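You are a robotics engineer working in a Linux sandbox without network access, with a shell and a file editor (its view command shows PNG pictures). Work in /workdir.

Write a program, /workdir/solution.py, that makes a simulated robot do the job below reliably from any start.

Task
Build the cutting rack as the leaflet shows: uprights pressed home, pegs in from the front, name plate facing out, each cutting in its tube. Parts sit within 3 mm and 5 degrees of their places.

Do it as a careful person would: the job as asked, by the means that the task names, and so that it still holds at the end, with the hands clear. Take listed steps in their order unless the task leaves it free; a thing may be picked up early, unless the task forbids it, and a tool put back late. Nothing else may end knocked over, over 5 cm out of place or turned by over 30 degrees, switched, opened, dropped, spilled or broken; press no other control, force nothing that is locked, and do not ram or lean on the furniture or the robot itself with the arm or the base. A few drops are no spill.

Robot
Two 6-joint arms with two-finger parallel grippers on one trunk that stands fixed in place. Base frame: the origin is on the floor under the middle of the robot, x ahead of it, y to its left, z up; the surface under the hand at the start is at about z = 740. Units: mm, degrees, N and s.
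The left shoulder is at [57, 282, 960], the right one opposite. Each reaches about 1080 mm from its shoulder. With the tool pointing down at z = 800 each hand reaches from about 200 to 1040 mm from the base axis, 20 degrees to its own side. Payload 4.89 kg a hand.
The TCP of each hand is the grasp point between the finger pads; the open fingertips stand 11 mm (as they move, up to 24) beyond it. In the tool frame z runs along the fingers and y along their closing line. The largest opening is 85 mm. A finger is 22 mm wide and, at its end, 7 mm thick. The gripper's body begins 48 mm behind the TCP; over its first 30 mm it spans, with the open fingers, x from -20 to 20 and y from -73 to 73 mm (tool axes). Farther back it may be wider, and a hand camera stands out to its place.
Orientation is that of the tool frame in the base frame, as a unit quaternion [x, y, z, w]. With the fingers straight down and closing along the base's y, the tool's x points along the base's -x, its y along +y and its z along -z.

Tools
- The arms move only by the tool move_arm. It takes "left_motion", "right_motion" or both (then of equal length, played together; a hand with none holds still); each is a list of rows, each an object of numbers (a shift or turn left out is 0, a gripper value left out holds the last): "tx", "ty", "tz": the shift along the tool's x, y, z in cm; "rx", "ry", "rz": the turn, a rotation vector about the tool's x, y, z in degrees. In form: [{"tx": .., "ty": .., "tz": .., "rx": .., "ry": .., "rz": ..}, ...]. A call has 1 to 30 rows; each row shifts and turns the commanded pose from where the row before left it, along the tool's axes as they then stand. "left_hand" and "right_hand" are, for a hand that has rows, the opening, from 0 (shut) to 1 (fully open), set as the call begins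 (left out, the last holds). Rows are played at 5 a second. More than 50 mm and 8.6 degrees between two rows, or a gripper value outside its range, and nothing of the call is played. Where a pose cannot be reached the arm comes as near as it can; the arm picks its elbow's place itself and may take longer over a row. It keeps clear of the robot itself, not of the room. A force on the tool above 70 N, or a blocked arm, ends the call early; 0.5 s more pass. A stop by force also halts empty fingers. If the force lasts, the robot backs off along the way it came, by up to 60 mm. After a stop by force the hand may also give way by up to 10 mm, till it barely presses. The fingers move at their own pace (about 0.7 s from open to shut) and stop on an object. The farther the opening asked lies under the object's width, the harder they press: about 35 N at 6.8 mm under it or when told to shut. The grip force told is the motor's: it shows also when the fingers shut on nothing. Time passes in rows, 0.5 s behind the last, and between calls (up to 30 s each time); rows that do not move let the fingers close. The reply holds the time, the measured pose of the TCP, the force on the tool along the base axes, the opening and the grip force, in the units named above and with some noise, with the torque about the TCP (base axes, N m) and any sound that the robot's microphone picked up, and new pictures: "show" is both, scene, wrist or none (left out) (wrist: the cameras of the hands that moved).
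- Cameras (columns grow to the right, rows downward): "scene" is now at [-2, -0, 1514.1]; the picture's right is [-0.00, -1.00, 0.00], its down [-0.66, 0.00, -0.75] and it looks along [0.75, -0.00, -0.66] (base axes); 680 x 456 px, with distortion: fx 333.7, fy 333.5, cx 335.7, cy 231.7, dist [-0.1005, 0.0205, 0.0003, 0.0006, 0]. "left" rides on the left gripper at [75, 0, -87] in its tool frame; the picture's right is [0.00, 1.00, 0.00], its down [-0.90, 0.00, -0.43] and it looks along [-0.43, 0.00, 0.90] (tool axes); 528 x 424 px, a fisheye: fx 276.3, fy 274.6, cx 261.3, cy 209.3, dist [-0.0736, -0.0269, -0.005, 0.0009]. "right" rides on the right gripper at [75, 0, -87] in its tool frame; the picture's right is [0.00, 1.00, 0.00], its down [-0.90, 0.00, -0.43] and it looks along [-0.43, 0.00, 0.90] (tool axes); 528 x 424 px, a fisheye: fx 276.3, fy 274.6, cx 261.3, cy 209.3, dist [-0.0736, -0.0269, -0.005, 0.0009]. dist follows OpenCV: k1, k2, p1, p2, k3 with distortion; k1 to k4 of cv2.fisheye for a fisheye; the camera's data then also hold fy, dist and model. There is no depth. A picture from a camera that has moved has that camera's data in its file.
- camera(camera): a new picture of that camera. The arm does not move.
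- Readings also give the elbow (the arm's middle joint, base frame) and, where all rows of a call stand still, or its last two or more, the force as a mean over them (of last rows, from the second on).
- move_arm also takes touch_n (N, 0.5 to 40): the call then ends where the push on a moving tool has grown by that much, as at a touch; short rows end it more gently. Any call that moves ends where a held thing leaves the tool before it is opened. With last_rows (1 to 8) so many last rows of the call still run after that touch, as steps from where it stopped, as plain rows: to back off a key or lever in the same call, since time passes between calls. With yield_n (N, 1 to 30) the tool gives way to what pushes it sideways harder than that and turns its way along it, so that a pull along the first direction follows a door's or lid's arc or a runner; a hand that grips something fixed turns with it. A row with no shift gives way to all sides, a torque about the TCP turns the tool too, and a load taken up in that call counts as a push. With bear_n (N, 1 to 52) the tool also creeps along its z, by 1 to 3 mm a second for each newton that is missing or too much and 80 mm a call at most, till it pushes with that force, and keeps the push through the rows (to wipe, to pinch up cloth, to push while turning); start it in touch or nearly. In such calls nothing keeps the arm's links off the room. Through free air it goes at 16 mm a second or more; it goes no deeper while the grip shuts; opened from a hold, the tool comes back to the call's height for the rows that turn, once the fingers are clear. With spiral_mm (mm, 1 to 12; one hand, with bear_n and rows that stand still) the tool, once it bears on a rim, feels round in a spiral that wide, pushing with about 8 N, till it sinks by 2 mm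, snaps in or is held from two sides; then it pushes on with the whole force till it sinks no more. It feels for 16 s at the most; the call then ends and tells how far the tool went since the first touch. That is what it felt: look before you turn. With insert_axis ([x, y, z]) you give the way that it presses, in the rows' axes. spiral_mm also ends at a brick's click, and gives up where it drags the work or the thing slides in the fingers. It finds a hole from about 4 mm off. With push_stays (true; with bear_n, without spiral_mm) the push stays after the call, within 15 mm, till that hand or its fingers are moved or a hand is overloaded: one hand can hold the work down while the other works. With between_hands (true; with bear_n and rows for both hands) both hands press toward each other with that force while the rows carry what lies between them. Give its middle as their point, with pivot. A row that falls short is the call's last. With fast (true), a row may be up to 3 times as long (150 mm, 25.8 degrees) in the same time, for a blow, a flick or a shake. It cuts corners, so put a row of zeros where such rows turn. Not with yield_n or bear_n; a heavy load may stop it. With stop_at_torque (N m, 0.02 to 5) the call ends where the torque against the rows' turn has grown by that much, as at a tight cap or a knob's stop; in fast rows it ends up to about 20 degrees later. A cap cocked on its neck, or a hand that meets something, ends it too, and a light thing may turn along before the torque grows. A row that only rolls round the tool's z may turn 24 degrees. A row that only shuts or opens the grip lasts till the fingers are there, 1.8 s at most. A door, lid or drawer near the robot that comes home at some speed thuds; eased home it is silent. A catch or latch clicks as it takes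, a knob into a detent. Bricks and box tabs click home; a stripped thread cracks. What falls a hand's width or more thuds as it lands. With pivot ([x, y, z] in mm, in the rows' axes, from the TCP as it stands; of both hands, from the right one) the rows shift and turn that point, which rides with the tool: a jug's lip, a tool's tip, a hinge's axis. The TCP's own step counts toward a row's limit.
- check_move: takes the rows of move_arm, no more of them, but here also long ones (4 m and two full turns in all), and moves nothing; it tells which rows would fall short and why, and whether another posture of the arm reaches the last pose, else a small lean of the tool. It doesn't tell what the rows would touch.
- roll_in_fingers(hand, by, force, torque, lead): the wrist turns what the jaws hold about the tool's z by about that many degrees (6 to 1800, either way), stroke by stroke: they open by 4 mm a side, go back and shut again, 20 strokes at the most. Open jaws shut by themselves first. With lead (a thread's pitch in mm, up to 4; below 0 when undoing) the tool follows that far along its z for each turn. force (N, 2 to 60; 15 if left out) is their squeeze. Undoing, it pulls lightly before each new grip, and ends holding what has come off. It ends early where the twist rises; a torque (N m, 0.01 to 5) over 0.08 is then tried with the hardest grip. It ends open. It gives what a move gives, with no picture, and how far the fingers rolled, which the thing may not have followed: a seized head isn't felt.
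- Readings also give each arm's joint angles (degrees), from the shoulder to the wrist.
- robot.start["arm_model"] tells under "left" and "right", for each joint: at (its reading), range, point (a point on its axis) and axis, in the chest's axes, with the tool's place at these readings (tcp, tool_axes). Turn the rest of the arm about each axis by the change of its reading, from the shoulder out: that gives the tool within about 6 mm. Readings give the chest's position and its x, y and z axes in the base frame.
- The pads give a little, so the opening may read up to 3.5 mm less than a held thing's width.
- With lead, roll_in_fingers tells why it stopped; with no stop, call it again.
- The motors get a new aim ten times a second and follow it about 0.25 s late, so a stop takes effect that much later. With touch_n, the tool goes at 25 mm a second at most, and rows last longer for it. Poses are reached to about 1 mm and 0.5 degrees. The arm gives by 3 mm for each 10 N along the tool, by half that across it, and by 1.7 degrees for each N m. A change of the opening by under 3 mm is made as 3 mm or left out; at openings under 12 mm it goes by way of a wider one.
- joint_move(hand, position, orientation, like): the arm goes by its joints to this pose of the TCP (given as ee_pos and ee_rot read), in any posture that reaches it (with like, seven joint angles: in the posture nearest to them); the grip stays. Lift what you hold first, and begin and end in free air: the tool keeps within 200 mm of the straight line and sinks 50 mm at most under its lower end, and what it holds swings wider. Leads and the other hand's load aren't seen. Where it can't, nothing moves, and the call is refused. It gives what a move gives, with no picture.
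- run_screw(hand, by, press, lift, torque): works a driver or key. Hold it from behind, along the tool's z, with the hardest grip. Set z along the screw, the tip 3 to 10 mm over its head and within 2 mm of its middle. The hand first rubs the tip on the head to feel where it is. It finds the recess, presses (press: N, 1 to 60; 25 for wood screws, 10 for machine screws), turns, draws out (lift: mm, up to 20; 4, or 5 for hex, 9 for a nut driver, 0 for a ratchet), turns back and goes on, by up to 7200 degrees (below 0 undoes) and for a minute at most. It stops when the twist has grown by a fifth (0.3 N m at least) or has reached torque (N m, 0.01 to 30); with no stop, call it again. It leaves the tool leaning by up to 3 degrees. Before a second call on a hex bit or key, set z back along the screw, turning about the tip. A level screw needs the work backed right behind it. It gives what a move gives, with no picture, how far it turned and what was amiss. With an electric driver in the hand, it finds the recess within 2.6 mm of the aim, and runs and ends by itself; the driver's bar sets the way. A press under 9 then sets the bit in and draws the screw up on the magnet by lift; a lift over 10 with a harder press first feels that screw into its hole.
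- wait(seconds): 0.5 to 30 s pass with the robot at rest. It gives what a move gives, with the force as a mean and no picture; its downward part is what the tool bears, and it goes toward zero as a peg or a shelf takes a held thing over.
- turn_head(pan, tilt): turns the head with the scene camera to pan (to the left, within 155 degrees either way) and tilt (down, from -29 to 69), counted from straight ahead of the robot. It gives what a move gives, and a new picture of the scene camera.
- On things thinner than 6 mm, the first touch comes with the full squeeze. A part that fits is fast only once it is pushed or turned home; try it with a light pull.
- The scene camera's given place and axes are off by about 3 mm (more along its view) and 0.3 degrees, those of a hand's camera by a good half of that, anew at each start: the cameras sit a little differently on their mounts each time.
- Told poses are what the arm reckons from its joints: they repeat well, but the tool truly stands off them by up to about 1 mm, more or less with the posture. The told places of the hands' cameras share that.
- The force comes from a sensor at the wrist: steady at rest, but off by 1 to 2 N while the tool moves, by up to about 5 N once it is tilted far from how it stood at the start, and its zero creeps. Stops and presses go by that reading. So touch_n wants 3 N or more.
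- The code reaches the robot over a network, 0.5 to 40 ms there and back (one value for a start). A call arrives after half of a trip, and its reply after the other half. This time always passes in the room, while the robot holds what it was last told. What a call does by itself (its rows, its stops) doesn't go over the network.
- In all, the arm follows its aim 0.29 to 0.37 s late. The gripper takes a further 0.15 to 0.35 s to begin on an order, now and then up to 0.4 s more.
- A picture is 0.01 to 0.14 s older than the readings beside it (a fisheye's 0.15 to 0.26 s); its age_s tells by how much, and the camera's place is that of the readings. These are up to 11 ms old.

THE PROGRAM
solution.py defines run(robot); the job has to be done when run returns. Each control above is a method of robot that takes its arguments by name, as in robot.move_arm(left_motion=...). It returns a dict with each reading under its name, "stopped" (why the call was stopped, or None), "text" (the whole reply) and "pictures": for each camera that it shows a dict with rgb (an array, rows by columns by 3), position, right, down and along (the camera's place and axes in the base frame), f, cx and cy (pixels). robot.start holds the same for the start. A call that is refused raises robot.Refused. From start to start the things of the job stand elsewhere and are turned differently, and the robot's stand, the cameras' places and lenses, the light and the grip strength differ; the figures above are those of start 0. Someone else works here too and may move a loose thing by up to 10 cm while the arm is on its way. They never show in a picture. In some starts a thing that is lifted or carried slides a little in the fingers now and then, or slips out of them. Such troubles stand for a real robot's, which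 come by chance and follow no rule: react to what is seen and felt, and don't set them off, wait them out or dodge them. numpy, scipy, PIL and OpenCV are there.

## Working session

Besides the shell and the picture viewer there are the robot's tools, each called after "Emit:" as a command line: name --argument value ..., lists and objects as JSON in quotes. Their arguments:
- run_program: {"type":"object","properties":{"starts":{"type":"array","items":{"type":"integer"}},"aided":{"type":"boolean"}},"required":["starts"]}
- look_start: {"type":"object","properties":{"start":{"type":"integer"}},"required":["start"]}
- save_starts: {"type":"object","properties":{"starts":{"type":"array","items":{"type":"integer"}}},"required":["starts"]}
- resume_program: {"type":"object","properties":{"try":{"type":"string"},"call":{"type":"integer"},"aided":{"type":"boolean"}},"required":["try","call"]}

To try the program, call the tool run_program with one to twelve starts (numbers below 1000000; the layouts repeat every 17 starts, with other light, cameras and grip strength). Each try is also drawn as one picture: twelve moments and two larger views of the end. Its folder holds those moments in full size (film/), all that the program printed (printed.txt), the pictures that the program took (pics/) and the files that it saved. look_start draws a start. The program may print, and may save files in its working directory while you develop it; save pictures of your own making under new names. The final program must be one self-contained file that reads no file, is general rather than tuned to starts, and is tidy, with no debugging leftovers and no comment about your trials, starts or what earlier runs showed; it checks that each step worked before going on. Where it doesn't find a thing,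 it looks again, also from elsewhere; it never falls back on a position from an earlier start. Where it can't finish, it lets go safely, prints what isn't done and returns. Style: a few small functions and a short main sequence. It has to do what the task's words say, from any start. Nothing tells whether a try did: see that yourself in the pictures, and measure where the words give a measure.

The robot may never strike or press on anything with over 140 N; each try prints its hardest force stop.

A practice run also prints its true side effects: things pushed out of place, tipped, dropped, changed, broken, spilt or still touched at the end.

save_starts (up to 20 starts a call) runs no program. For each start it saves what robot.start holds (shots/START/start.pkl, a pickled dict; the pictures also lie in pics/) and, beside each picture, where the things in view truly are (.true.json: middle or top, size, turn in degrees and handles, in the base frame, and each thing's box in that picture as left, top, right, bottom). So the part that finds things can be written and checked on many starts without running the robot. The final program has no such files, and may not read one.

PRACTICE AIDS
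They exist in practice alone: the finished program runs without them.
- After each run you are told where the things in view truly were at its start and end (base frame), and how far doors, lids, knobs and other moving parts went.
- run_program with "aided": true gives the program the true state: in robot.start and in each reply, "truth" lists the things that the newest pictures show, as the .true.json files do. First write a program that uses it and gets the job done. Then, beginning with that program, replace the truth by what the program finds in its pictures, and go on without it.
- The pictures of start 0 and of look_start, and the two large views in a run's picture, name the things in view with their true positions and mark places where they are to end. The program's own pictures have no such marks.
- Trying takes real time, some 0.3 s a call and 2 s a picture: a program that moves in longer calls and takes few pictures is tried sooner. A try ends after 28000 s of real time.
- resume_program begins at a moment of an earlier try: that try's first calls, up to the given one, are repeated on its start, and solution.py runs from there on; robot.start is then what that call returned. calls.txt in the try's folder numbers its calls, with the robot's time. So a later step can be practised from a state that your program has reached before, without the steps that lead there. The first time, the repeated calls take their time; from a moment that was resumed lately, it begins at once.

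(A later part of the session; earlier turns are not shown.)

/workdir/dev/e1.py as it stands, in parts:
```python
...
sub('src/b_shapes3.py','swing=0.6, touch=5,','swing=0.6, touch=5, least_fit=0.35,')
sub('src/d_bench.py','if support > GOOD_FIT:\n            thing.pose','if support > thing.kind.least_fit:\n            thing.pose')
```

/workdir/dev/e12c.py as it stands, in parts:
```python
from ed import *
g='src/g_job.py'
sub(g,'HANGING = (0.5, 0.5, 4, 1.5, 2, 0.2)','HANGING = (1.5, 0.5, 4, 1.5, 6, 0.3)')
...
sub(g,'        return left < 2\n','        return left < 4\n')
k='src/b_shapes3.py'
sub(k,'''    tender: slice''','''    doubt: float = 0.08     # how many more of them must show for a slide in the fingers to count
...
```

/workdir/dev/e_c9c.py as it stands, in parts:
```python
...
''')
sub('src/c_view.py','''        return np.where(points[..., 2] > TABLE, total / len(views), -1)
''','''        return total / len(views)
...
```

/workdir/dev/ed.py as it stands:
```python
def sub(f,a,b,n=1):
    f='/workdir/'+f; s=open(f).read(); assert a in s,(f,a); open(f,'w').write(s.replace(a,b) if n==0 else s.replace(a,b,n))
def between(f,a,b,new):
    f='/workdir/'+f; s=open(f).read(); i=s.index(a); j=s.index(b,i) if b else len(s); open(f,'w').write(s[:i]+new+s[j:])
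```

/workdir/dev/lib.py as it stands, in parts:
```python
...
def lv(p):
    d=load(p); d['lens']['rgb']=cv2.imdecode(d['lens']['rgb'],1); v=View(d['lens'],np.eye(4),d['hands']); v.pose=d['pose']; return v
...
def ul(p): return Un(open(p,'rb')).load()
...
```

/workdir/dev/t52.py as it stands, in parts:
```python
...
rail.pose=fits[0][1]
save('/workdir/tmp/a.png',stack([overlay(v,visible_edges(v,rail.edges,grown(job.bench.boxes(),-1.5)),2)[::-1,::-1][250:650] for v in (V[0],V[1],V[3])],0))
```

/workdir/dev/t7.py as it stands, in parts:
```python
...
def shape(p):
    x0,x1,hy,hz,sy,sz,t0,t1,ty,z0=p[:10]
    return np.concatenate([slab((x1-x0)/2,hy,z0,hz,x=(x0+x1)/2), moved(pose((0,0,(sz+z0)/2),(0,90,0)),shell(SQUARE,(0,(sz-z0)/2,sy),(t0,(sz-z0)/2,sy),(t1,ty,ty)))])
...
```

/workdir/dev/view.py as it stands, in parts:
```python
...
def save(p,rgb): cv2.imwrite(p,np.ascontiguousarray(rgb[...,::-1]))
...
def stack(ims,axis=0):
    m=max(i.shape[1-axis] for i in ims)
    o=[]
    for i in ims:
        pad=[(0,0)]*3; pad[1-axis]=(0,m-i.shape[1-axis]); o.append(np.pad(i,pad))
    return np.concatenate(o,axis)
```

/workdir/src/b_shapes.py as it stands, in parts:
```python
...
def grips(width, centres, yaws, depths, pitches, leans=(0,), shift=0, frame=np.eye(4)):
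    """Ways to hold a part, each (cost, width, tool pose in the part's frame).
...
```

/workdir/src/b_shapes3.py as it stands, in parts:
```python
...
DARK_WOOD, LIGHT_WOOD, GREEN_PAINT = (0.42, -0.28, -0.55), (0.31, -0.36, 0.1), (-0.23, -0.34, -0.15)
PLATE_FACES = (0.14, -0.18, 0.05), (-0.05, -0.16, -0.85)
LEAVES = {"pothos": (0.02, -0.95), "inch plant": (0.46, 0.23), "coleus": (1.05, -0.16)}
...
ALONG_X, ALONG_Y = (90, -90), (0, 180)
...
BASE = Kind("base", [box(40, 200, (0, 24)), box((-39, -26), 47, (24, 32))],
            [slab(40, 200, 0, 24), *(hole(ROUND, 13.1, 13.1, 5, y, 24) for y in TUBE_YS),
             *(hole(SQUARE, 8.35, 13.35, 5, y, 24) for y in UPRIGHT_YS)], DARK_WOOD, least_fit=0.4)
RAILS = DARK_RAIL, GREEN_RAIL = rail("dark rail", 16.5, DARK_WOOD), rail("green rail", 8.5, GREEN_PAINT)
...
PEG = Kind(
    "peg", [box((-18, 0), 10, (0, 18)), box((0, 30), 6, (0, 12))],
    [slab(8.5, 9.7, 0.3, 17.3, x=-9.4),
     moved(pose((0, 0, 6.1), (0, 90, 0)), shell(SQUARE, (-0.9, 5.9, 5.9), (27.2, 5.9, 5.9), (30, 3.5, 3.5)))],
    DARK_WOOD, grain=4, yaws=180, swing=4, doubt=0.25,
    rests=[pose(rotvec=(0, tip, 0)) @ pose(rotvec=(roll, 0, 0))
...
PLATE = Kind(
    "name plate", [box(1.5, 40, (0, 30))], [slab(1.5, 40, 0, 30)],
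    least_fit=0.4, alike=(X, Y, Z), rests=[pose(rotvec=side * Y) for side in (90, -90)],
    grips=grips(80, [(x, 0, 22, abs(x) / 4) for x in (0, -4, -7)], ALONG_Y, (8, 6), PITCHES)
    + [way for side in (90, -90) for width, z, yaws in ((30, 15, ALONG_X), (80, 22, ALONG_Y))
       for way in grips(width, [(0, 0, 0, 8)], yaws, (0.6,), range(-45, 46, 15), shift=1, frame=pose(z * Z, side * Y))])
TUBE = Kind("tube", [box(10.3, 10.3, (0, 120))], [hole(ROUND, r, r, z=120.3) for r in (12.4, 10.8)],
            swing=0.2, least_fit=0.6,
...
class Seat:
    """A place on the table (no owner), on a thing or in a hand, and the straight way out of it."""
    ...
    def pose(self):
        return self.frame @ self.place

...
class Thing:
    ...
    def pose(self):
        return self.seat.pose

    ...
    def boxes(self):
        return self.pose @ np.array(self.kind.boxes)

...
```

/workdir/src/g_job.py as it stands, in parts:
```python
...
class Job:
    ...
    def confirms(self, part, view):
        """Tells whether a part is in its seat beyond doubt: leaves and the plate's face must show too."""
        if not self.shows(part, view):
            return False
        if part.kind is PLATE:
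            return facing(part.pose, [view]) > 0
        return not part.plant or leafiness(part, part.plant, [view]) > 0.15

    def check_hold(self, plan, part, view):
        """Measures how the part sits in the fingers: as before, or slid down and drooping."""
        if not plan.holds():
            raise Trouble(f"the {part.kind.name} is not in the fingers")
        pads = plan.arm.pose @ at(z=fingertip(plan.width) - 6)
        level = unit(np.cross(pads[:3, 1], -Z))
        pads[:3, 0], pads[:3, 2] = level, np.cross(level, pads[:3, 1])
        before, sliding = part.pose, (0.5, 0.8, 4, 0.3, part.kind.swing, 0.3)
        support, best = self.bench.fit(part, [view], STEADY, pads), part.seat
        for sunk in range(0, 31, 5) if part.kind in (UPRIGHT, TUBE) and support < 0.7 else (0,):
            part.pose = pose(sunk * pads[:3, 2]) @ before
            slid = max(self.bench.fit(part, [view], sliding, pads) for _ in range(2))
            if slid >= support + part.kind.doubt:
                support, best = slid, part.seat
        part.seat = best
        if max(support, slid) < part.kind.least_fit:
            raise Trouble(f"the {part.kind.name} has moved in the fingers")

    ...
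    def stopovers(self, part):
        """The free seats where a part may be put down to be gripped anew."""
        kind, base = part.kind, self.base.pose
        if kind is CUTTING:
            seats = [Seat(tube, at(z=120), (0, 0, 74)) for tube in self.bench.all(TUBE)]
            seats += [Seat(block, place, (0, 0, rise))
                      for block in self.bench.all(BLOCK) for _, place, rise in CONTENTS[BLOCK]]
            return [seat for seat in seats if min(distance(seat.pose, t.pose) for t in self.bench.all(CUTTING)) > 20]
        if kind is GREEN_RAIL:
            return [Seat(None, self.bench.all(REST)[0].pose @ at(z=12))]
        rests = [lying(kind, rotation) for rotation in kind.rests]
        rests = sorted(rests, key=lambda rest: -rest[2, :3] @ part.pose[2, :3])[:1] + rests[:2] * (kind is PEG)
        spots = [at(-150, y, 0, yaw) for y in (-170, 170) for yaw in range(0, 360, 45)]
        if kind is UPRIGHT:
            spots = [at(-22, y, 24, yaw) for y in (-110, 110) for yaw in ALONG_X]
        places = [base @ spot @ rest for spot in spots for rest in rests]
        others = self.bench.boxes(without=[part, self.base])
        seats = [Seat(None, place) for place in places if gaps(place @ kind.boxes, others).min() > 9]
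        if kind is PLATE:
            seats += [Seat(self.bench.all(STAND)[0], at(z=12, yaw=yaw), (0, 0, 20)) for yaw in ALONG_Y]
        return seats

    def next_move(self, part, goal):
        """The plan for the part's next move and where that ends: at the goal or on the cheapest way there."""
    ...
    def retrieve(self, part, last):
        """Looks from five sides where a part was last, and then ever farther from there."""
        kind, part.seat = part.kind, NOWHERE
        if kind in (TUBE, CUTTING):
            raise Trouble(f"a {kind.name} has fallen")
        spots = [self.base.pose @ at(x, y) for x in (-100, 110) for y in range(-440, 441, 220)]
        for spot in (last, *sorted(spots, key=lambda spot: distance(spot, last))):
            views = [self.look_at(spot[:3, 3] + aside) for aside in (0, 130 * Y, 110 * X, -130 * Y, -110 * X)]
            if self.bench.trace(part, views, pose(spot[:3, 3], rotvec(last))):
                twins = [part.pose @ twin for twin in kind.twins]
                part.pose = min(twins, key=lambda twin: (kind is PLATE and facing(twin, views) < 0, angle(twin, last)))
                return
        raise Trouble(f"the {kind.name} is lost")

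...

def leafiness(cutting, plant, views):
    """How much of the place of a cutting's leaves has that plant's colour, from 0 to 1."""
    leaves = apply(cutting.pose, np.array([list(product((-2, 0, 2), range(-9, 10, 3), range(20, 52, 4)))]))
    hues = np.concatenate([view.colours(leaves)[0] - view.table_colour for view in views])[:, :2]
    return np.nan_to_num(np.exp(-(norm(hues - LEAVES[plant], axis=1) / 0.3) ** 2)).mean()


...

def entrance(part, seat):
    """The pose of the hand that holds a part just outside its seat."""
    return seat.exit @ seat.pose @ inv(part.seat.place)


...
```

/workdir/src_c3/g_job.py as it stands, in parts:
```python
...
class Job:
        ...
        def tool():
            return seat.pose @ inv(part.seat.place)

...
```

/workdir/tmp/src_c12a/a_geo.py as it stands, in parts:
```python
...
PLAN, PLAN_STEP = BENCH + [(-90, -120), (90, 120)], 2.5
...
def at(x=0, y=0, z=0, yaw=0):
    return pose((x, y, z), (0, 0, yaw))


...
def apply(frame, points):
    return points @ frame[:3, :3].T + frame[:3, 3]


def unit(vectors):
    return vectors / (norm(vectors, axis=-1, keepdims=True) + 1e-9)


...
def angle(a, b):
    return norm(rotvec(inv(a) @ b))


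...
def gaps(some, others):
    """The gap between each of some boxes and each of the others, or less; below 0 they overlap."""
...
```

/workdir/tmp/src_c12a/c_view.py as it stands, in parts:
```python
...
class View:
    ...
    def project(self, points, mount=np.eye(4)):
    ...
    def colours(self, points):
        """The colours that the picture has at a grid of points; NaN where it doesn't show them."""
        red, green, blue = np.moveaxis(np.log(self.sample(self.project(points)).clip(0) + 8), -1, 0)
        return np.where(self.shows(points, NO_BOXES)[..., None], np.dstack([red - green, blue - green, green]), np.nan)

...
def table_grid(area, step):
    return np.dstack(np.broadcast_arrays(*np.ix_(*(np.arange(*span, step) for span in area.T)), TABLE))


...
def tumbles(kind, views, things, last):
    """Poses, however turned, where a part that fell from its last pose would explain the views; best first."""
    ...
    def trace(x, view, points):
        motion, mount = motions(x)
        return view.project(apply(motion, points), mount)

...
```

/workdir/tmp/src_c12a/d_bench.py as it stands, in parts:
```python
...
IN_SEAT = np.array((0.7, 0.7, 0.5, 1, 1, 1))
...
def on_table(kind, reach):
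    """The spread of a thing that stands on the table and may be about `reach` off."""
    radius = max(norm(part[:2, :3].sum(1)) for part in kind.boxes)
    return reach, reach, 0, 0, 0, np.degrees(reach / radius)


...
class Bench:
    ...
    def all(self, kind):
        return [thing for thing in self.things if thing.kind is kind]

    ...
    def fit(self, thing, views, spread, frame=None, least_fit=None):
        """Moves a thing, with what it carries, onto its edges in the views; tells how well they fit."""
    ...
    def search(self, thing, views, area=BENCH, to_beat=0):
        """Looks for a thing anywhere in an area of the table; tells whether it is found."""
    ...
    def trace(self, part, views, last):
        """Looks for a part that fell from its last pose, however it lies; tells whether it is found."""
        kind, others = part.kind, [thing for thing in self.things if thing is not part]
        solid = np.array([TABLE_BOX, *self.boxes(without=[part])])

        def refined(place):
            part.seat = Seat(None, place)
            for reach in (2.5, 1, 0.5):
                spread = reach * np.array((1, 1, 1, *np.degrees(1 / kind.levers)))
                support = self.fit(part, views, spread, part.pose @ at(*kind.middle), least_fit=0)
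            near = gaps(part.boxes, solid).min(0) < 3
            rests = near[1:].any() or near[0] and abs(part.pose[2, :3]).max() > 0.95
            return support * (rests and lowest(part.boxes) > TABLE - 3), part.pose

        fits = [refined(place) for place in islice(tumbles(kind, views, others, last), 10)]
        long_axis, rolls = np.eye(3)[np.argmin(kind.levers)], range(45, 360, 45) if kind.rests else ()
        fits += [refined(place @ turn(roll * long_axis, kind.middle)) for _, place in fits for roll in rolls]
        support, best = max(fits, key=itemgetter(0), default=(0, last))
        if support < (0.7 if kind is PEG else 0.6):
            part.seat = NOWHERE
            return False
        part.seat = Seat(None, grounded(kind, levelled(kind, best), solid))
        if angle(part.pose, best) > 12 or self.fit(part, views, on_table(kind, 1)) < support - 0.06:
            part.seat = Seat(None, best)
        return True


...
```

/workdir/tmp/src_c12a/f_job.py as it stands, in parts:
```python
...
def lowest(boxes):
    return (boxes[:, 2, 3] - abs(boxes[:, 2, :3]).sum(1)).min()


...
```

```bash
cd /workdir && cat dev/sv.py; for s in 265 273 268 278; do echo "### $s"; sed -n '/INJECTED DROP name/,$p' runs/069_start$s/log.txt | grep 'TRACE\|PICK\|PLACE\|TROUBLE' | sed -e 's/|[0-9]*\]//' -e 's/  */ /g' -e 's/name plate/np/' | cut -c1-110 | grep -v False | head -9 | tail -n +2; done; sed -n '/^\[415|/,/TROUBLE/p' runs/069_start265/log.txt | cut -c1-140; ls runs/069_start*/t*.pkl | tr '\n' ' ' | sed 's/runs.069_start//g'
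```

```text
# show views: sv.py run ids...
from lib import *
run=glob.glob(f'/workdir/runs/{sys.argv[1]}*')[0]; k=float(os.environ.get('K',1.5)); n=int(os.environ.get('N',2))
ims=[cv2.resize(lv(f'{run}/v{i}.pkl').lens['rgb'],None,fx=k,fy=k,interpolation=cv2.INTER_CUBIC)[::-1,::-1] for i in sys.argv[2:]]
while len(ims)%n: ims.append(ims[0]*0)
save('/workdir/tmp/'+os.environ.get('O','a')+'.png',stack([stack(ims[i:i+n],1) for i in range(0,len(ims),n)],0))
### 265
[391 TRACE np True [ 703.6 -143.5 746.7] up [-0.99, 0.11, -0.09]
[391 PICK np [ 716.9 -150.2 745.4] right cost 10.2 w 30 o 44 at [23.1 -0. 15. ] z [-0.03, 0.14, -0.99] yaw 63 
[404 PLACE np [ 680.1 -157.1 741.5]
[415 PICK np [ 679.2 -156.3 741.5] right cost 23.7 w 80 o 85 at [16.1 0. 23.4] z [-0.09, -0.7, -0.71] yaw 82 s
[428 PLACE np [ 710.3 -428. 752. ]
[441 PICK np [ 710. -428.2 752. ] right cost 5.0 w 80 o 85 at [-7.9 0. 26.9] z [-0.17, -0.01, -0.98] yaw 4 spa
[454 PLACE np [822.3 9.7 764. ]
[463 TROUBLE in check_hold : the np has moved in the fingers
### 273
[525 TRACE np True [ 672.5 -314.1 748.1] up [0.96, -0.0, -0.26]
### 268
[466 TRACE np True [827.2 73.2 862.8] up [0.71, 0.36, 0.6]
[466 PICK np [835.3 82. 853.7] right cost 14.8 w 80 o 85 at [ 4.5 0. 27.4] z [-0.03, 0.39, -0.92] yaw 26 spare
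[471 TROUBLE in pick : the np is not where it was
[511 TRACE np True [823.7 -57.3 870.3] up [0.65, 0.55, 0.52]
[511 PICK np [831.2 -67.7 878.1] left cost 17.1 w 30 o 44 at [25.2 -2.6 15. ] z [0.16, -0.52, -0.84] yaw 31 sp
[521 TROUBLE in pick : the np is not between the fingers
[559 TRACE np True [827.7 -61.9 856.4] up [-0.82, 0.03, -0.57]
[559 PICK np [840. -62.2 847.8] right cost 7.4 w 80 o 85 at [ 2.5 0. 26.4] z [0.42, 0.01, -0.91] yaw -4 spare 
### 278
[386 PICK np [ 699.2 -284.4 751.7] right cost 4.7 w 80 o 85 at [-7.9 0. 26.9] z [0.2, -0.03, -0.98] yaw -7 spa
[396 TROUBLE in pick : the np is not between the fingers
[401 PICK np [ 698.8 -284.5 751.6] left cost 7.1 w 80 o 85 at [-7.9 0. 26.9] z [0.2, -0.03, -0.98] yaw 173 spa
[413 TROUBLE in pick : the np is not between the fingers
[420 PICK np [ 699.1 -284.4 751.6] right cost 9.7 w 80 o 85 at [-7.9 0. 26.9] z [0.2, -0.03, -0.98] yaw -7 spa
[430 TROUBLE in pick : the np is not between the fingers
[435 PICK np [ 699. -284.4 751.6] right cost 9.7 w 80 o 85 at [-9.5 0. 26.4] z [0.52, -0.07, -0.85] yaw -7 spa
[439 TROUBLE in pick : the np is not where it was
[415|794]   fit171 v415 name plate sup 0.88 d -1.0 0.8 0.0 / -0.00 0.00 0.48  at 679.2 -156.3 -97.55
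[415|794] PICK name plate  [ 679.2 -156.3  741.5] right cost 23.7 w 80 o 85 at [16.1  0.  23.4] z [-0.09, -0.7, -0.71] yaw 82 spare 117
[417|799]   r grip 85.0 -> 84.8 0.0 F [-1.2, -1.6, -0.5] 
[419|800]   fit172 v419 name plate sup 1.00 d 0.3 0.4 0.0 / 0.00 0.00 -0.12  at 679.4 -155.9 -97.66
[421|806]   r move touch_n=6 err [0.1 1.7 0.3] 0.15yaw F [-1.0, -1.7, -0.9] T0.13 84.8 
[423|806]   fit173 v423 name plate sup 0.97 d -0.1 0.0 0.0 / 0.00 0.00 -0.06  at 679.3 -155.9 -97.72
[425|810]   r grip 72.0 -> 80.1 42.0 F [-2.3, -2.5, 1.8] 
[426|812]   r move touch_n=25 err [-0.2 -0.8 -0.6] -0.00yaw F [-1.3, -1.9, -1.8] T0.16 80.1 
[428|813]   fit174 v428 name plate HELD sup 0.93 d 0.1 0.0 0.0 / -0.00 0.02 0.02
[428|813]   fit175 v428 name plate HELD sup 0.90 d 0.2 -0.1 0.7 / 0.00 0.18 0.01
[428|813]   fit176 v428 name plate HELD sup 0.90 d 0.0 -0.0 0.1 / -0.00 0.02 -0.00
[428|813] PLACE name plate [ 710.3 -428.   752. ]
[431|820]   fit177 v431 name plate HELD sup 0.70 d -0.0 -0.2 -0.1 / 0.06 -0.03 0.01
[431|820]   fit178 v431 name plate HELD sup 0.62 d -0.1 0.4 0.5 / 0.03 -0.05 -0.02
[431|820]   fit179 v431 name plate HELD sup 0.63 d -0.0 0.1 0.0 / 0.03 -0.03 -0.00
[431|820]   fit180 v431 plate stand sup 0.76 d 0.2 0.0 0.0 / 0.00 0.00 -0.25  at 710.5 -428.0 4.70
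[432|821]   r move touch_n=12 err [-0.4  0.1 -0.1] -0.13yaw F [0.7, -1.9, -0.7] T0.25 80.1 
[433|822]   r move touch_n=12 err [ 0.7 -0.1 -0.2] -0.13yaw F [1.0, -1.6, -0.4] T0.22 80.1 
[434|823]   r move touch_n=12 err [-0.5 -0.1  0.7] -0.07yaw F [1.1, -1.9, -0.8] T0.28 80.1 
[435|826]   r move touch_n=12 err [ 0.2 -0.1  1.5] -0.05yaw F [1.6, -2.5, 1.8] T0.33 80.1 
[437|826]   fit181 v437 name plate HELD sup 0.71 d 0.0 0.0 0.0 / -0.01 0.01 -0.00
[437|826]   fit182 v437 name plate HELD sup 0.76 d 0.0 -0.0 0.6 / 0.01 -0.01 -0.00
[437|826]   fit183 v437 name plate HELD sup 0.77 d 0.0 -0.0 0.0 / 0.01 -0.01 -0.00
[437|826]   fit184 v437 plate stand sup 0.84 d 0.6 0.4 0.0 / 0.00 0.00 -0.29  at 711.1 -427.6 4.41
[438|828]   r grip 85.0 -> 85.2 0.1 F [0.8, -0.8, -0.1] 
[441|831]   fit185 v441 plate stand sup 0.64 d -1.1 -0.6 0.0 / 0.00 0.00 -0.68  at 710.0 -428.2 3.72
[441|831]   fit186 v441 name plate sup 0.78 d 0.0 -0.0 0.0 / -0.08 0.02 -0.02
[441|831] PICK name plate  [ 710.  -428.2  752. ] right cost 5.0 w 80 o 85 at [-7.9  0.  26.9] z [-0.17, -0.01, -0.98] yaw 4 spare 215
[443|834]   r grip 85.0 -> 85.2 0.1 F [-0.8, -0.6, 0.5] 
[445|836]   fit187 v445 plate stand sup 0.76 d 1.1 -0.1 0.0 / 0.00 0.00 0.79  at 711.1 -428.3 4.51
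[445|836]   fit188 v445 name plate sup 0.72 d -0.0 0.0 0.0 / 0.01 -0.03 0.03
[447|841]   r move touch_n=6 err [ 0.4  0.2 -0.1] 0.18yaw F [-0.3, -0.3, 0.5] T0.04 85.2 
[449|842]   fit189 v449 plate stand sup 0.87 d -0.3 0.1 0.0 / 0.00 0.00 0.24  at 710.8 -428.1 4.75
[449|842]   fit190 v449 name plate sup 0.85 d -0.5 -0.1 0.1 / -0.11 -0.57 -0.16
[451|845]   r grip 72.0 -> 80.1 41.9 F [-0.5, -0.2, 0.6] 
[452|847]   r move touch_n=25 err [-0.1 -0.1 -0.7] -0.00yaw F [-0.9, -0.6, -0.1] T0.00 80.1 
[454|848]   fit191 v454 name plate HELD sup 0.87 d 0.0 0.0 0.0 / 0.01 -0.05 -0.03
[454|848]   fit192 v454 name plate HELD sup 0.83 d -0.2 -0.2 1.0 / 0.00 -0.23 0.01
[454|848]   fit193 v454 name plate HELD sup 0.98 d -0.1 -0.1 0.0 / 0.01 -0.33 -0.00
[454|848] PLACE name plate [822.3   9.7 764. ]
[458|859]   fit194 v458 name plate HELD sup 0.78 d -0.1 -0.1 -0.0 / 0.00 -0.09 0.02
[458|859]   fit195 v458 name plate HELD sup 1.00 d -0.0 -0.1 0.2 / 0.00 -0.91 0.02
[458|859]   fit196 v458 name plate HELD sup 0.96 d 0.1 0.0 0.2 / 0.00 -0.58 0.02
[458|859]   fit197 v458 base sup 0.97 d -0.9 -0.6 -0.0 / 0.00 0.00 -0.16  at 853.7 4.5 -8.20
[459|860]   r move touch_n=12 err [-0.3  0.3 -0.3] -0.03yaw F [0.2, -0.5, 0.0] T0.07 80.1 
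[460|862]   r move touch_n=12 err [-0.   0.1  0.4] 0.03yaw F [0.1, -0.7, -0.1] T0.06 80.1 
[461|865]   r move touch_n=12 err [-0.5  0.1  0.4] 0.11yaw F [-3.5, -0.6, 0.8] T0.18 80.1 
[463|866]   fit198 v463 name plate HELD sup 0.00 d 0.0 0.0 0.0 / -0.00 0.00 0.00
[463|866]   fit199 v463 name plate HELD sup 0.00 d 0.0 0.0 0.0 / 0.00 0.00 0.00
[463|866]   fit200 v463 name plate HELD sup 0.00 d 0.0 0.0 0.0 / 0.00 0.00 0.00
[463|866] TROUBLE in check_hold : the name plate has moved in the fingers
265/t272.pkl 265/t391.pkl 266/t331.pkl 266/t406.pkl 266/t423.pkl 266/t440.pkl 266/t455.pkl 266/t470.pkl 266/t486.pkl 266/t501.pkl 266/t517.pkl 266/t532.pkl 266/t548.pkl 266/t563.pkl 268/t254.pkl 268/t399.pkl 268/t417.pkl 268/t434.pkl 268/t450.pkl 268/t466.pkl 268/t494.pkl 268/t511.pkl 268/t541.pkl 268/t559.pkl 268/t586.pkl 268/t604.pkl 268/t621.pkl 273/t338.pkl 273/t411.pkl 273/t428.pkl 273/t444.pkl 273/t462.pkl 273/t477.pkl 273/t493.pkl 273/t509.pkl 273/t525.pkl 275/t437.pkl 275/t580.pkl 276/t394.pkl 276/t467.pkl 278/t260.pkl 278/t527.pkl 278/t542.pkl 278/t559.pkl 280/t409.pkl 280/t551.pkl 
```

```bash
cd /workdir/dev && export OMP_NUM_THREADS=1 OPENBLAS_NUM_THREADS=1 && cat > t54.py <<'E'
from lib import *
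ims=[]
def add(r,i,k=1.2):
    im=np.ascontiguousarray(cv2.resize(lv(f'/workdir/runs/069_start{r}/v{i}.pkl').lens['rgb'],None,fx=k,fy=k,interpolation=cv2.INTER_CUBIC)[::-1,::-1]); cv2.putText(im,f'{r}:{i}',(4,16),0,.55,(255,255,255),1); ims.append(im)
add(265,458); add(265,463)
for r,t in ((273,411),(273,525),(275,580),(276,467),(268,399),(278,527)):
    b,th,ids,last=ul(f'/workdir/runs/069_start{r}/t{t}.pkl'); add(r,ids[0]); print(r,last[:3,3])
add(278,386)
save('/workdir/tmp/a.png',stack([stack(ims[i:i+3],1) for i in range(0,9,3)],0))
E
python3 t54.py
```

```text
273 [707.61  39.98 823.27]
273 [ 674.21 -368.36  740.  ]
275 [ 697.76 -114.81  796.36]
276 [692.78  57.09 775.88]
268 [772.14  -8.33 810.86]
278 [ 699.21 -284.95  751.6 ]
```

View /workdir/tmp/a.png

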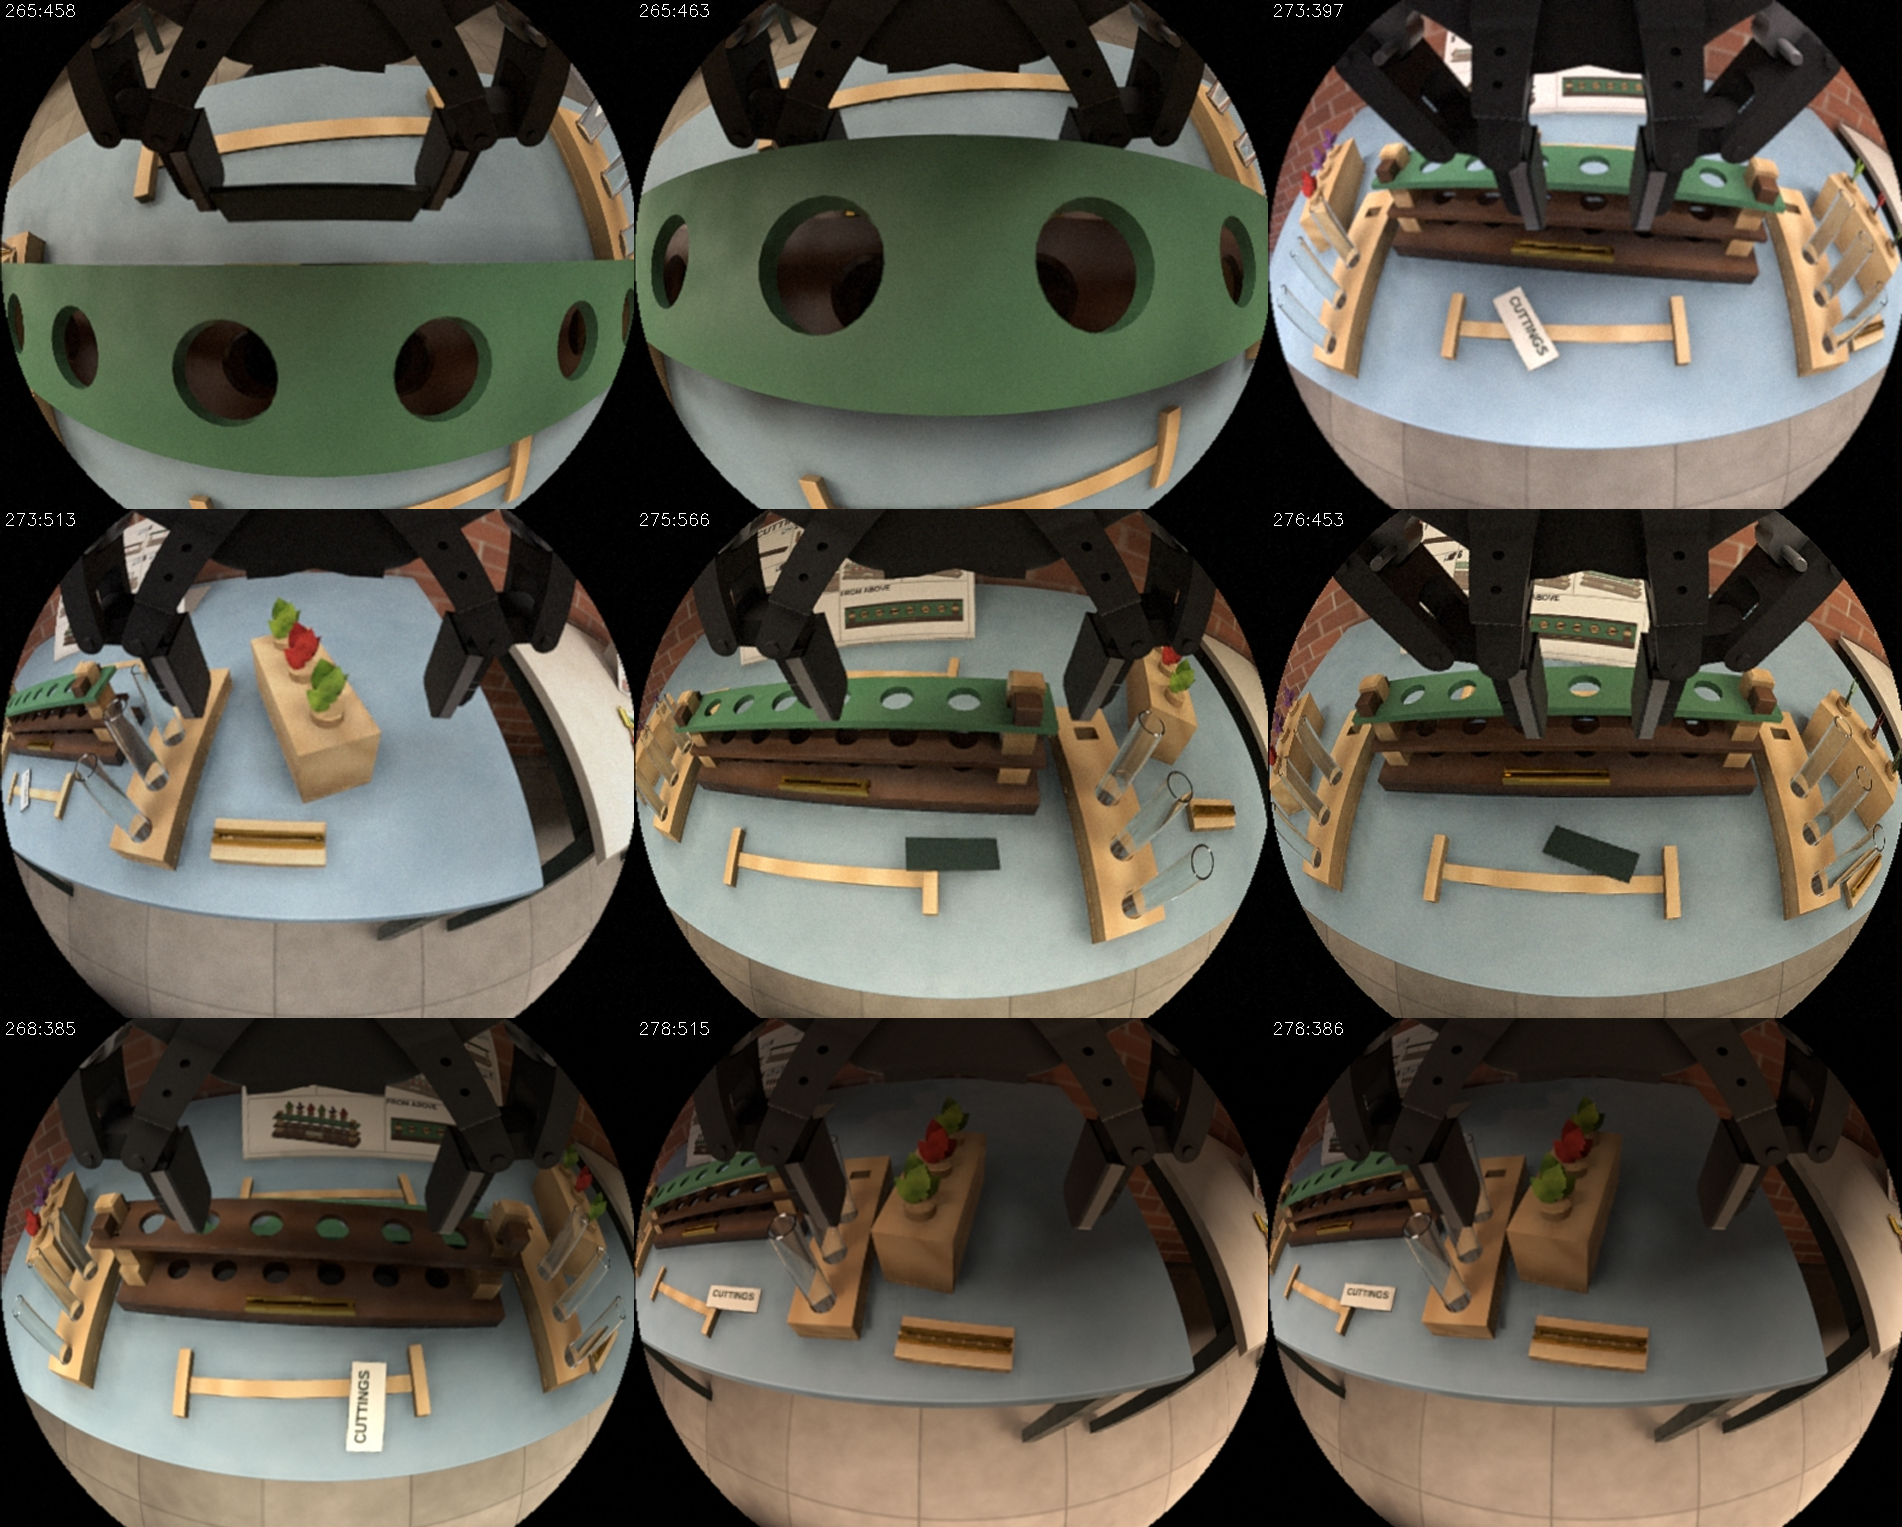

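```bash
cd /workdir/dev && export OMP_NUM_THREADS=1 OPENBLAS_NUM_THREADS=1 && cat > t55.py <<'E'
from lib import *
import re
def facecol(P,v):
    face=apply(P,np.array([list(product((0,),range(-36,37,4),(12,16,20,24,27)))])); c=v.colours(face)[0]-v.table_colour
    return c, (unit(face[0]-v.eye)@P[:3,0]).mean()
# plates in seats
rows=[]
for run in sorted(glob.glob('/workdir/runs/064_*')+glob.glob('/workdir/runs/069_*')+glob.glob('/workdir/runs/057_*')):
    dropped=False; seen=set(); n=0
    for l in open(run+'/log.txt'):
        if 'INJECTED DROP name' in l: dropped=True
        if dropped and 'TRACE name plate' in l: break
        m=re.search(r'fit(\d+) v(\d+) name plate sup (\S+)',l)
        if m and m[2] not in seen:
            seen.add(m[2]); b,t,ids,sp,fr=ul(f'{run}/f{m[1]}.pkl'); v=lv(f'{run}/v{m[2]}.pkl'); s=b.fit(t,[v],IN_SEAT,t.pose)
            if s<=.4: s=b.fit(t,[v],2*IN_SEAT,t.pose)
            c,d=facecol(t.pose,v); rows.append((dropped,t.seat.owner.kind is BASE,s,d,*np.nanmedian(c,0),int(run[-3:]),int(m[2])))
R=np.array(rows,float); np.save('/workdir/tmp/plate_cols.npy',R)
for dr,inb in product((0,1),(0,1)):
    A=R[(R[:,0]==dr)&(R[:,1]==inb)]; print('absent' if dr else 'present','rack' if inb else 'stand',len(A)); print(np.percentile(A[:,2:7],[0,10,50,90,100],axis=0).T)
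E
python3 t55.py
```

```text
present stand 58
[[ 0.65  0.69  0.88  1.    1.  ]
 [ 0.51  0.54  0.65  0.77  0.77]
 [ 0.13  0.15  0.17  0.19  0.2 ]
 [-0.2  -0.18 -0.17 -0.16 -0.13]
 [-0.86 -0.48 -0.18  0.09  0.17]]
present rack 22
[[ 0.6   0.65  0.8   0.97  1.  ]
 [ 0.53  0.54  0.54  0.55  0.57]
 [ 0.12  0.13  0.13  0.14  0.15]
 [-0.13 -0.13 -0.12 -0.11 -0.1 ]
 [-0.18 -0.12  0.05  0.17  0.25]]
absent stand 28
[[ 0.13  0.25  0.53  0.61  0.68]
 [-0.41  0.36  0.39  0.7   0.77]
 [ 0.02  0.27  0.41  0.45  0.47]
 [-0.86 -0.85 -0.83 -0.27 -0.02]
 [-0.96 -0.78 -0.56 -0.08 -0.06]]
absent rack 8
[[ 0.17  0.25  0.35  0.47  0.53]
 [ 0.44  0.44  0.44  0.45  0.45]
 [ 0.38  0.38  0.39  0.41  0.41]
 [-0.62 -0.6  -0.58 -0.56 -0.54]
 [-1.35 -1.34 -1.11 -1.06 -1.05]]
```

```bash
cd /workdir/dev && export OMP_NUM_THREADS=1 OPENBLAS_NUM_THREADS=1 && cat > t56.py <<'E'
from lib import *
for r,t,px in (('273',411,(1525-1268,328)),('268',399,(366,1405-1018))):
    run=f'/workdir/runs/069_start{r}'; b,th,ids,last=ul(f'{run}/t{t}.pkl'); V=[lv(f'{run}/v{i}.pkl') for i in ids]; v=V[0]
    G=table_grid(PLAN,PLAN_STEP)+6*Z; p=v.project(G); i=np.unravel_index(np.argmin(norm(p-(527-px[0]/1.2,423-px[1]/1.2),axis=2)),p.shape[:2]); c=G[i]; print(r,'plate at',c)
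    for w in V: print('   ',np.nanpercentile(w.colours(table_grid(c[:2]+np.array([[-12],[12]]),2)+6*Z).reshape(-1,3)-w.table_colour,50,axis=0))
    for P in islice(tumbles(PLATE,V,[x for x in b.things if x is not th],last),10): print(apply(P,PLATE.middle).round(0),P[2,:3])
E
python3 t56.py 2>/dev/null
```

```text
273 plate at [707.5  95.  746. ]
    [ 0.15 -0.13  0.13]
    [ 0.1  -0.1   0.25]
    [ 0.09 -0.07  0.35]
    [ 0.09 -0.07  0.24]
    [ 0.12 -0.14  0.17]
[705.  65. 764.] [0.37 0.19 0.91]
[705.  80. 766.] [0.38 0.18 0.91]
[704.  47. 757.] [ 0.66 -0.01  0.75]
[705.  48. 761.] [ 0.34 -0.07  0.94]
[701.  43. 754.] [0.89 0.   0.45]
[703.  76. 768.] [ 0.38 -0.28  0.88]
[697.  89. 781.] [ 0.39 -0.91  0.16]
[706. 110. 761.] [ 0.38 -0.09  0.92]
[702.  76. 772.] [0.41 0.53 0.74]
[682.  92. 781.] [ 0.38 -0.92 -0.1 ]
268 plate at [717.5 -47.5 746. ]
    [ 0.11 -0.11  0.62]
    [ 0.08 -0.03  0.46]
    [0.08 0.   0.84]
    [ 0.09 -0.09  0.77]
    [ 0.17 -0.14  0.07]
[896. -92. 866.] [0.84 0.52 0.12]
[884. -76. 874.] [0.84 0.54 0.05]
[874. -82. 880.] [0.84 0.46 0.31]
[831.  35. 860.] [ 0.85 -0.25  0.46]
[833.  31. 859.] [ 0.88 -0.07  0.47]
[824.   7. 862.] [ 0.91 -0.12  0.39]
[830.  30. 859.] [0.85 0.23 0.48]
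[835.  80. 857.] [ 0.88 -0.23  0.41]
[847.  62. 850.] [ 0.9  -0.03  0.43]
[921. -97. 850.] [0.85 0.52 0.06]
```

```bash
cd /workdir/dev && export OMP_NUM_THREADS=1 OPENBLAS_NUM_THREADS=1 && cat > e12d.py <<'E'
from ed import *
g='src/g_job.py'; k='src/b_shapes3.py'
sub(k,'PLATE_FACES = (0.14, -0.18, 0.05), (-0.05, -0.16, -0.85)','PLATE_COLOURS = PLATE_FRONT, PLATE_BACK, PLATE_GLARE = (0.14, -0.15, 0), (-0.05, -0.16, -0.85), (0.09, -0.07, 0.5)')
sub('src/c_view.py','PLATE_FACES','PLATE_COLOURS')
between(g,'def leafiness','def entrance','''def share_of(hue, tolerance, view, points):
    """The share of the points at which a view has about that hue."""
    hues = (view.colours(points[None])[0] - view.table_colour)[:, :2]
    return np.nan_to_num(np.exp(-(norm(hues - hue[:2], axis=1) / tolerance) ** 2)).mean()


def leafiness(cutting, plant, views):
    """How much of the place of a cutting's leaves has that plant's colour, from 0 to 1."""
    leaves = apply(cutting.pose, np.array(list(product((-2, 0, 2), range(-9, 10, 3), range(20, 52, 4)))))
    return np.mean([share_of(LEAVES[plant], 0.3, view, leaves) for view in views])


def facing(plate, views):
    """How much of a name plate at that pose has the colour of the face that should show, from 0 to 1."""
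    face = apply(plate, np.array(list(product((0,), range(-36, 37, 4), range(12, 28, 3)))))
    hues = [PLATE_FRONT if apply(inv(plate), view.eye)[0] < 0 else PLATE_BACK for view in views]
    return np.mean([share_of(hue, 0.15, view, face) for hue, view in zip(hues, views)])


''')
sub(g,'return facing(part.pose, [view]) > 0\n','return facing(part.pose, [view]) > 0.4\n')
sub(g,'''                part.pose = min(twins, key=lambda twin: (kind is PLATE and facing(twin, views) < 0, angle(twin, last)))
''','''                if kind is PLATE:
                    twins = sorted(twins, key=lambda twin: facing(twin, views))[2:]
                part.pose = min(twins, key=lambda twin: angle(twin, last))
''')
E
python3 e12d.py; sed -i 's/rows.append((dropped,t.seat.owner.kind is BASE,s,d,/rows.append((dropped,t.seat.owner.kind is BASE,s,facing(t.pose,[v]),/; s/A\[:,2:7\]/A[:,2:4]/' t55.py; python3 t55.py & cat > t57.py <<'E'
from lib import *
import time
for f in sys.argv[1:]:
    r,t=f.split(':'); run=glob.glob(f'/workdir/runs/{r}')[0]; b,th,ids,last=ul(f'{run}/t{t}.pkl'); V=[lv(f'{run}/v{i}.pkl') for i in ids]; t0=time.time()
    ok=b.trace(th,V,last); s=''
    if ok:
        s=f'sup {b.fit(th,V,on_table(th.kind,.3)):.2f} gap {gaps(th.boxes,b.boxes(without=[th])).min():.1f}'
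        if th.kind is PLATE: s+=' facing '+str(np.array([facing(th.pose@tw,V) for tw in PLATE.twins]))+str(np.array([max(facing(th.pose@tw,[v]) for tw in PLATE.twins) for v in V]))
    print(f,th.kind.name,ok,apply(th.pose,th.kind.middle).round(0),th.pose[2,:3],s,f'{time.time()-t0:.0f}s',flush=True)
E
python3 t57.py 069*265:391 069*273:411 069*273:525 069*275:580 069*276:467 069*278:527 069*278:559 069*280:551 055*214:385 044*102:85 043*105:433 043*105:511 039*113:820 039*116:509 2>/dev/null; wait
```

```text
present stand 58
[[0.65 0.69 0.88 1.   1.  ]
 [0.68 0.78 0.87 0.91 0.94]]
present rack 22
[[0.6  0.65 0.8  0.97 1.  ]
 [0.88 0.89 0.92 0.96 0.96]]
absent stand 28
[[0.13 0.25 0.53 0.61 0.68]
 [0.   0.   0.   0.21 0.24]]
absent rack 8
[[0.17 0.25 0.35 0.47 0.53]
 [0.   0.01 0.01 0.02 0.02]]
069*265:391 name plate True [ 704. -144.  746.] [-0.99  0.12 -0.08] sup 0.79 gap -1.7 facing [0.24 0.26 0.82 0.83][0.91 0.98 0.61 0.91 0.9 ] 13s
069*273:411 name plate True [708.  97. 747.] [-1.  0. -0.] sup 0.83 gap -0.0 facing [0.73 0.72 0.24 0.24][0.95 0.82 0.7  0.73 0.51] 14s
069*273:525 name plate False [ 0.  0. 15.] [0. 0. 1.]  3s
069*275:580 name plate True [ 681. -113.  750.] [-0.98  0.22 -0.01] sup 0.88 gap -1.5 facing [0.19 0.21 0.74 0.75][0.88 0.68 0.68 0.9  0.79] 10s
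069*276:467 name plate True [682.  53. 743.] [ 1.   -0.02  0.08] sup 0.87 gap -2.7 facing [0.84 0.85 0.12 0.13][0.87 0.88 0.9  0.83 0.79] 13s
069*278:527 name plate False [ 0.  0. 15.] [0. 0. 1.]  12s
069*278:559 name plate True [740. -29. 750.] [-0.98  0.19  0.05] sup 0.86 gap 0.0 facing [0.94 0.94 0.21 0.19][0.97 0.93 0.94 0.97 0.97] 14s
069*280:551 name plate True [ 763. -120.  742.] [-1.   -0.03 -0.07] sup 0.85 gap -1.8 facing [0.18 0.2  0.83 0.85][0.92 0.96 0.67 0.9  0.83] 9s
055*214:385 name plate True [ 711. -430.  772.] [ 0.   -0.11  0.99] sup 0.95 gap -7.4 facing [0.74 0.7  0.24 0.27][0.87 0.83 0.84 0.84 0.95] 10s
044*102:85 name plate True [ 672. -285.  742.] [-1.  0. -0.] sup 0.87 gap 14.7 facing [0.24 0.25 0.79 0.79][0.93 0.94 0.68 0.92 0.8 ] 15s
043*105:433 name plate True [ 740. -231.  802.] [-0.53 -0.8   0.27] sup 0.63 gap -9.3 facing [0.14 0.11 0.39 0.41][0.62 0.38 0.57 0.58 0.21] 9s
043*105:511 name plate True [ 655. -149.  742.] [-1.  0.  0.] sup 0.79 gap 7.1 facing [0.07 0.09 0.81 0.79][0.76 0.77 0.96 0.82 0.76] 15s
039*113:820 name plate True [ 801. -612.  755.] [-0.  0.  1.] sup 0.93 gap 59.7 facing [0.79 0.84 0.31 0.36][0.96 0.77 0.65 0.96 0.87] 14s
039*116:509 name plate True [670.  71. 755.] [ 0. -0. -1.] sup 0.90 gap 10.8 facing [0.31 0.33 0.82 0.86][0.95 0.93 0.69 0.97 0.93] 11s
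```

```bash
cd /workdir/dev && export OMP_NUM_THREADS=1 OPENBLAS_NUM_THREADS=1 && cat > e12e.py <<'E'
from ed import *
g='src/g_job.py'; k='src/b_shapes3.py'
between(k,'    + [way for side in (90, -90) for width, z','TUBE = Kind','''    + [way for flat in (pose(15 * Z, 90 * Y), pose(15 * Z, -90 * Y))
       for way in grips(80, [(0, 0, 0, 8)], ALONG_Y, (0.6,), range(-45, 46, 15), shift=1, frame=at(z=7) @ flat)
       + grips(30, [(0, y, 0, 8 + abs(y) / 10) for y in range(-36, 37, 18)], ALONG_X, (0.6,), range(-30, 31, 15),
               (0, 6, -6), shift=1, frame=flat)])
''')
sub('src/d_bench.py','0.7 if kind is PEG else 0.6','0.7 if kind in (PEG, PLATE) else 0.6')
sub(g,'if max(support, slid) < part.kind.least_fit:','if 0 < max(support, slid) < part.kind.least_fit:    # 0: it is out of sight')
sub(g,'''        if part.kind is PLATE:
            return facing''','''        if part.kind in RAILS:
            return self.bench.fit(part, [view], IN_SEAT, part.pose) > 0.62
        if part.kind is PLATE:
            return facing''')
sub(g,'"""Tells whether a part is in its seat beyond doubt: leaves and the plate\'s face must show too."""','"""Tells whether a part is in its seat beyond doubt; the edges of other things can pass for half of it."""')
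E
python3 e12e.py; cat > t58.py <<'E'
from lib import *
import time
for f in sys.argv[1:]:
    r,t=f.split(':'); run=glob.glob(f'/workdir/runs/{r}')[0]; b,th,ids,last=ul(f'{run}/t{t}.pkl'); V=[lv(f'{run}/v{i}.pkl') for i in ids]
    b.trace(th,V,last); job,_=ul(f'{run}/ck6.pkl'); job.bench=b; job.base=b.all(BASE)[0]; t0=time.time()
    plan,seat=job.next_move(th,Seat(job.base,at(-32.5,0,24),(0,0,20)))
    print(f,lowest(th.boxes).round(1),plan.arm and (plan.arm.side,round(plan.cost),plan.width,plan.tool[:3,3],(th.pose@plan.tool)[:3,2]),f'{time.time()-t0:.0f}s',flush=True)
E
python3 t58.py 069*273:411 069*275:580 2>/dev/null & python3 t58.py 069*276:467 069*278:559 2>/dev/null; wait
```

```text
069*273:411 745.0 ('right', 10, np.int64(80), array([-12.42,   0.  ,  22.  ]), array([ 0.,  0., -1.])) 1s
069*276:467 739.0 None 1s
069*275:580 739.6 ('left', 20, np.int64(30), array([-25.24,  38.56,  15.  ]), array([ 0.01, -0.3 , -0.96])) 4s
069*278:559 740.3 ('left', 11, np.int64(30), array([-23.14,   0.  ,  15.  ]), array([ 0.03,  0.2 , -0.98])) 1s
```

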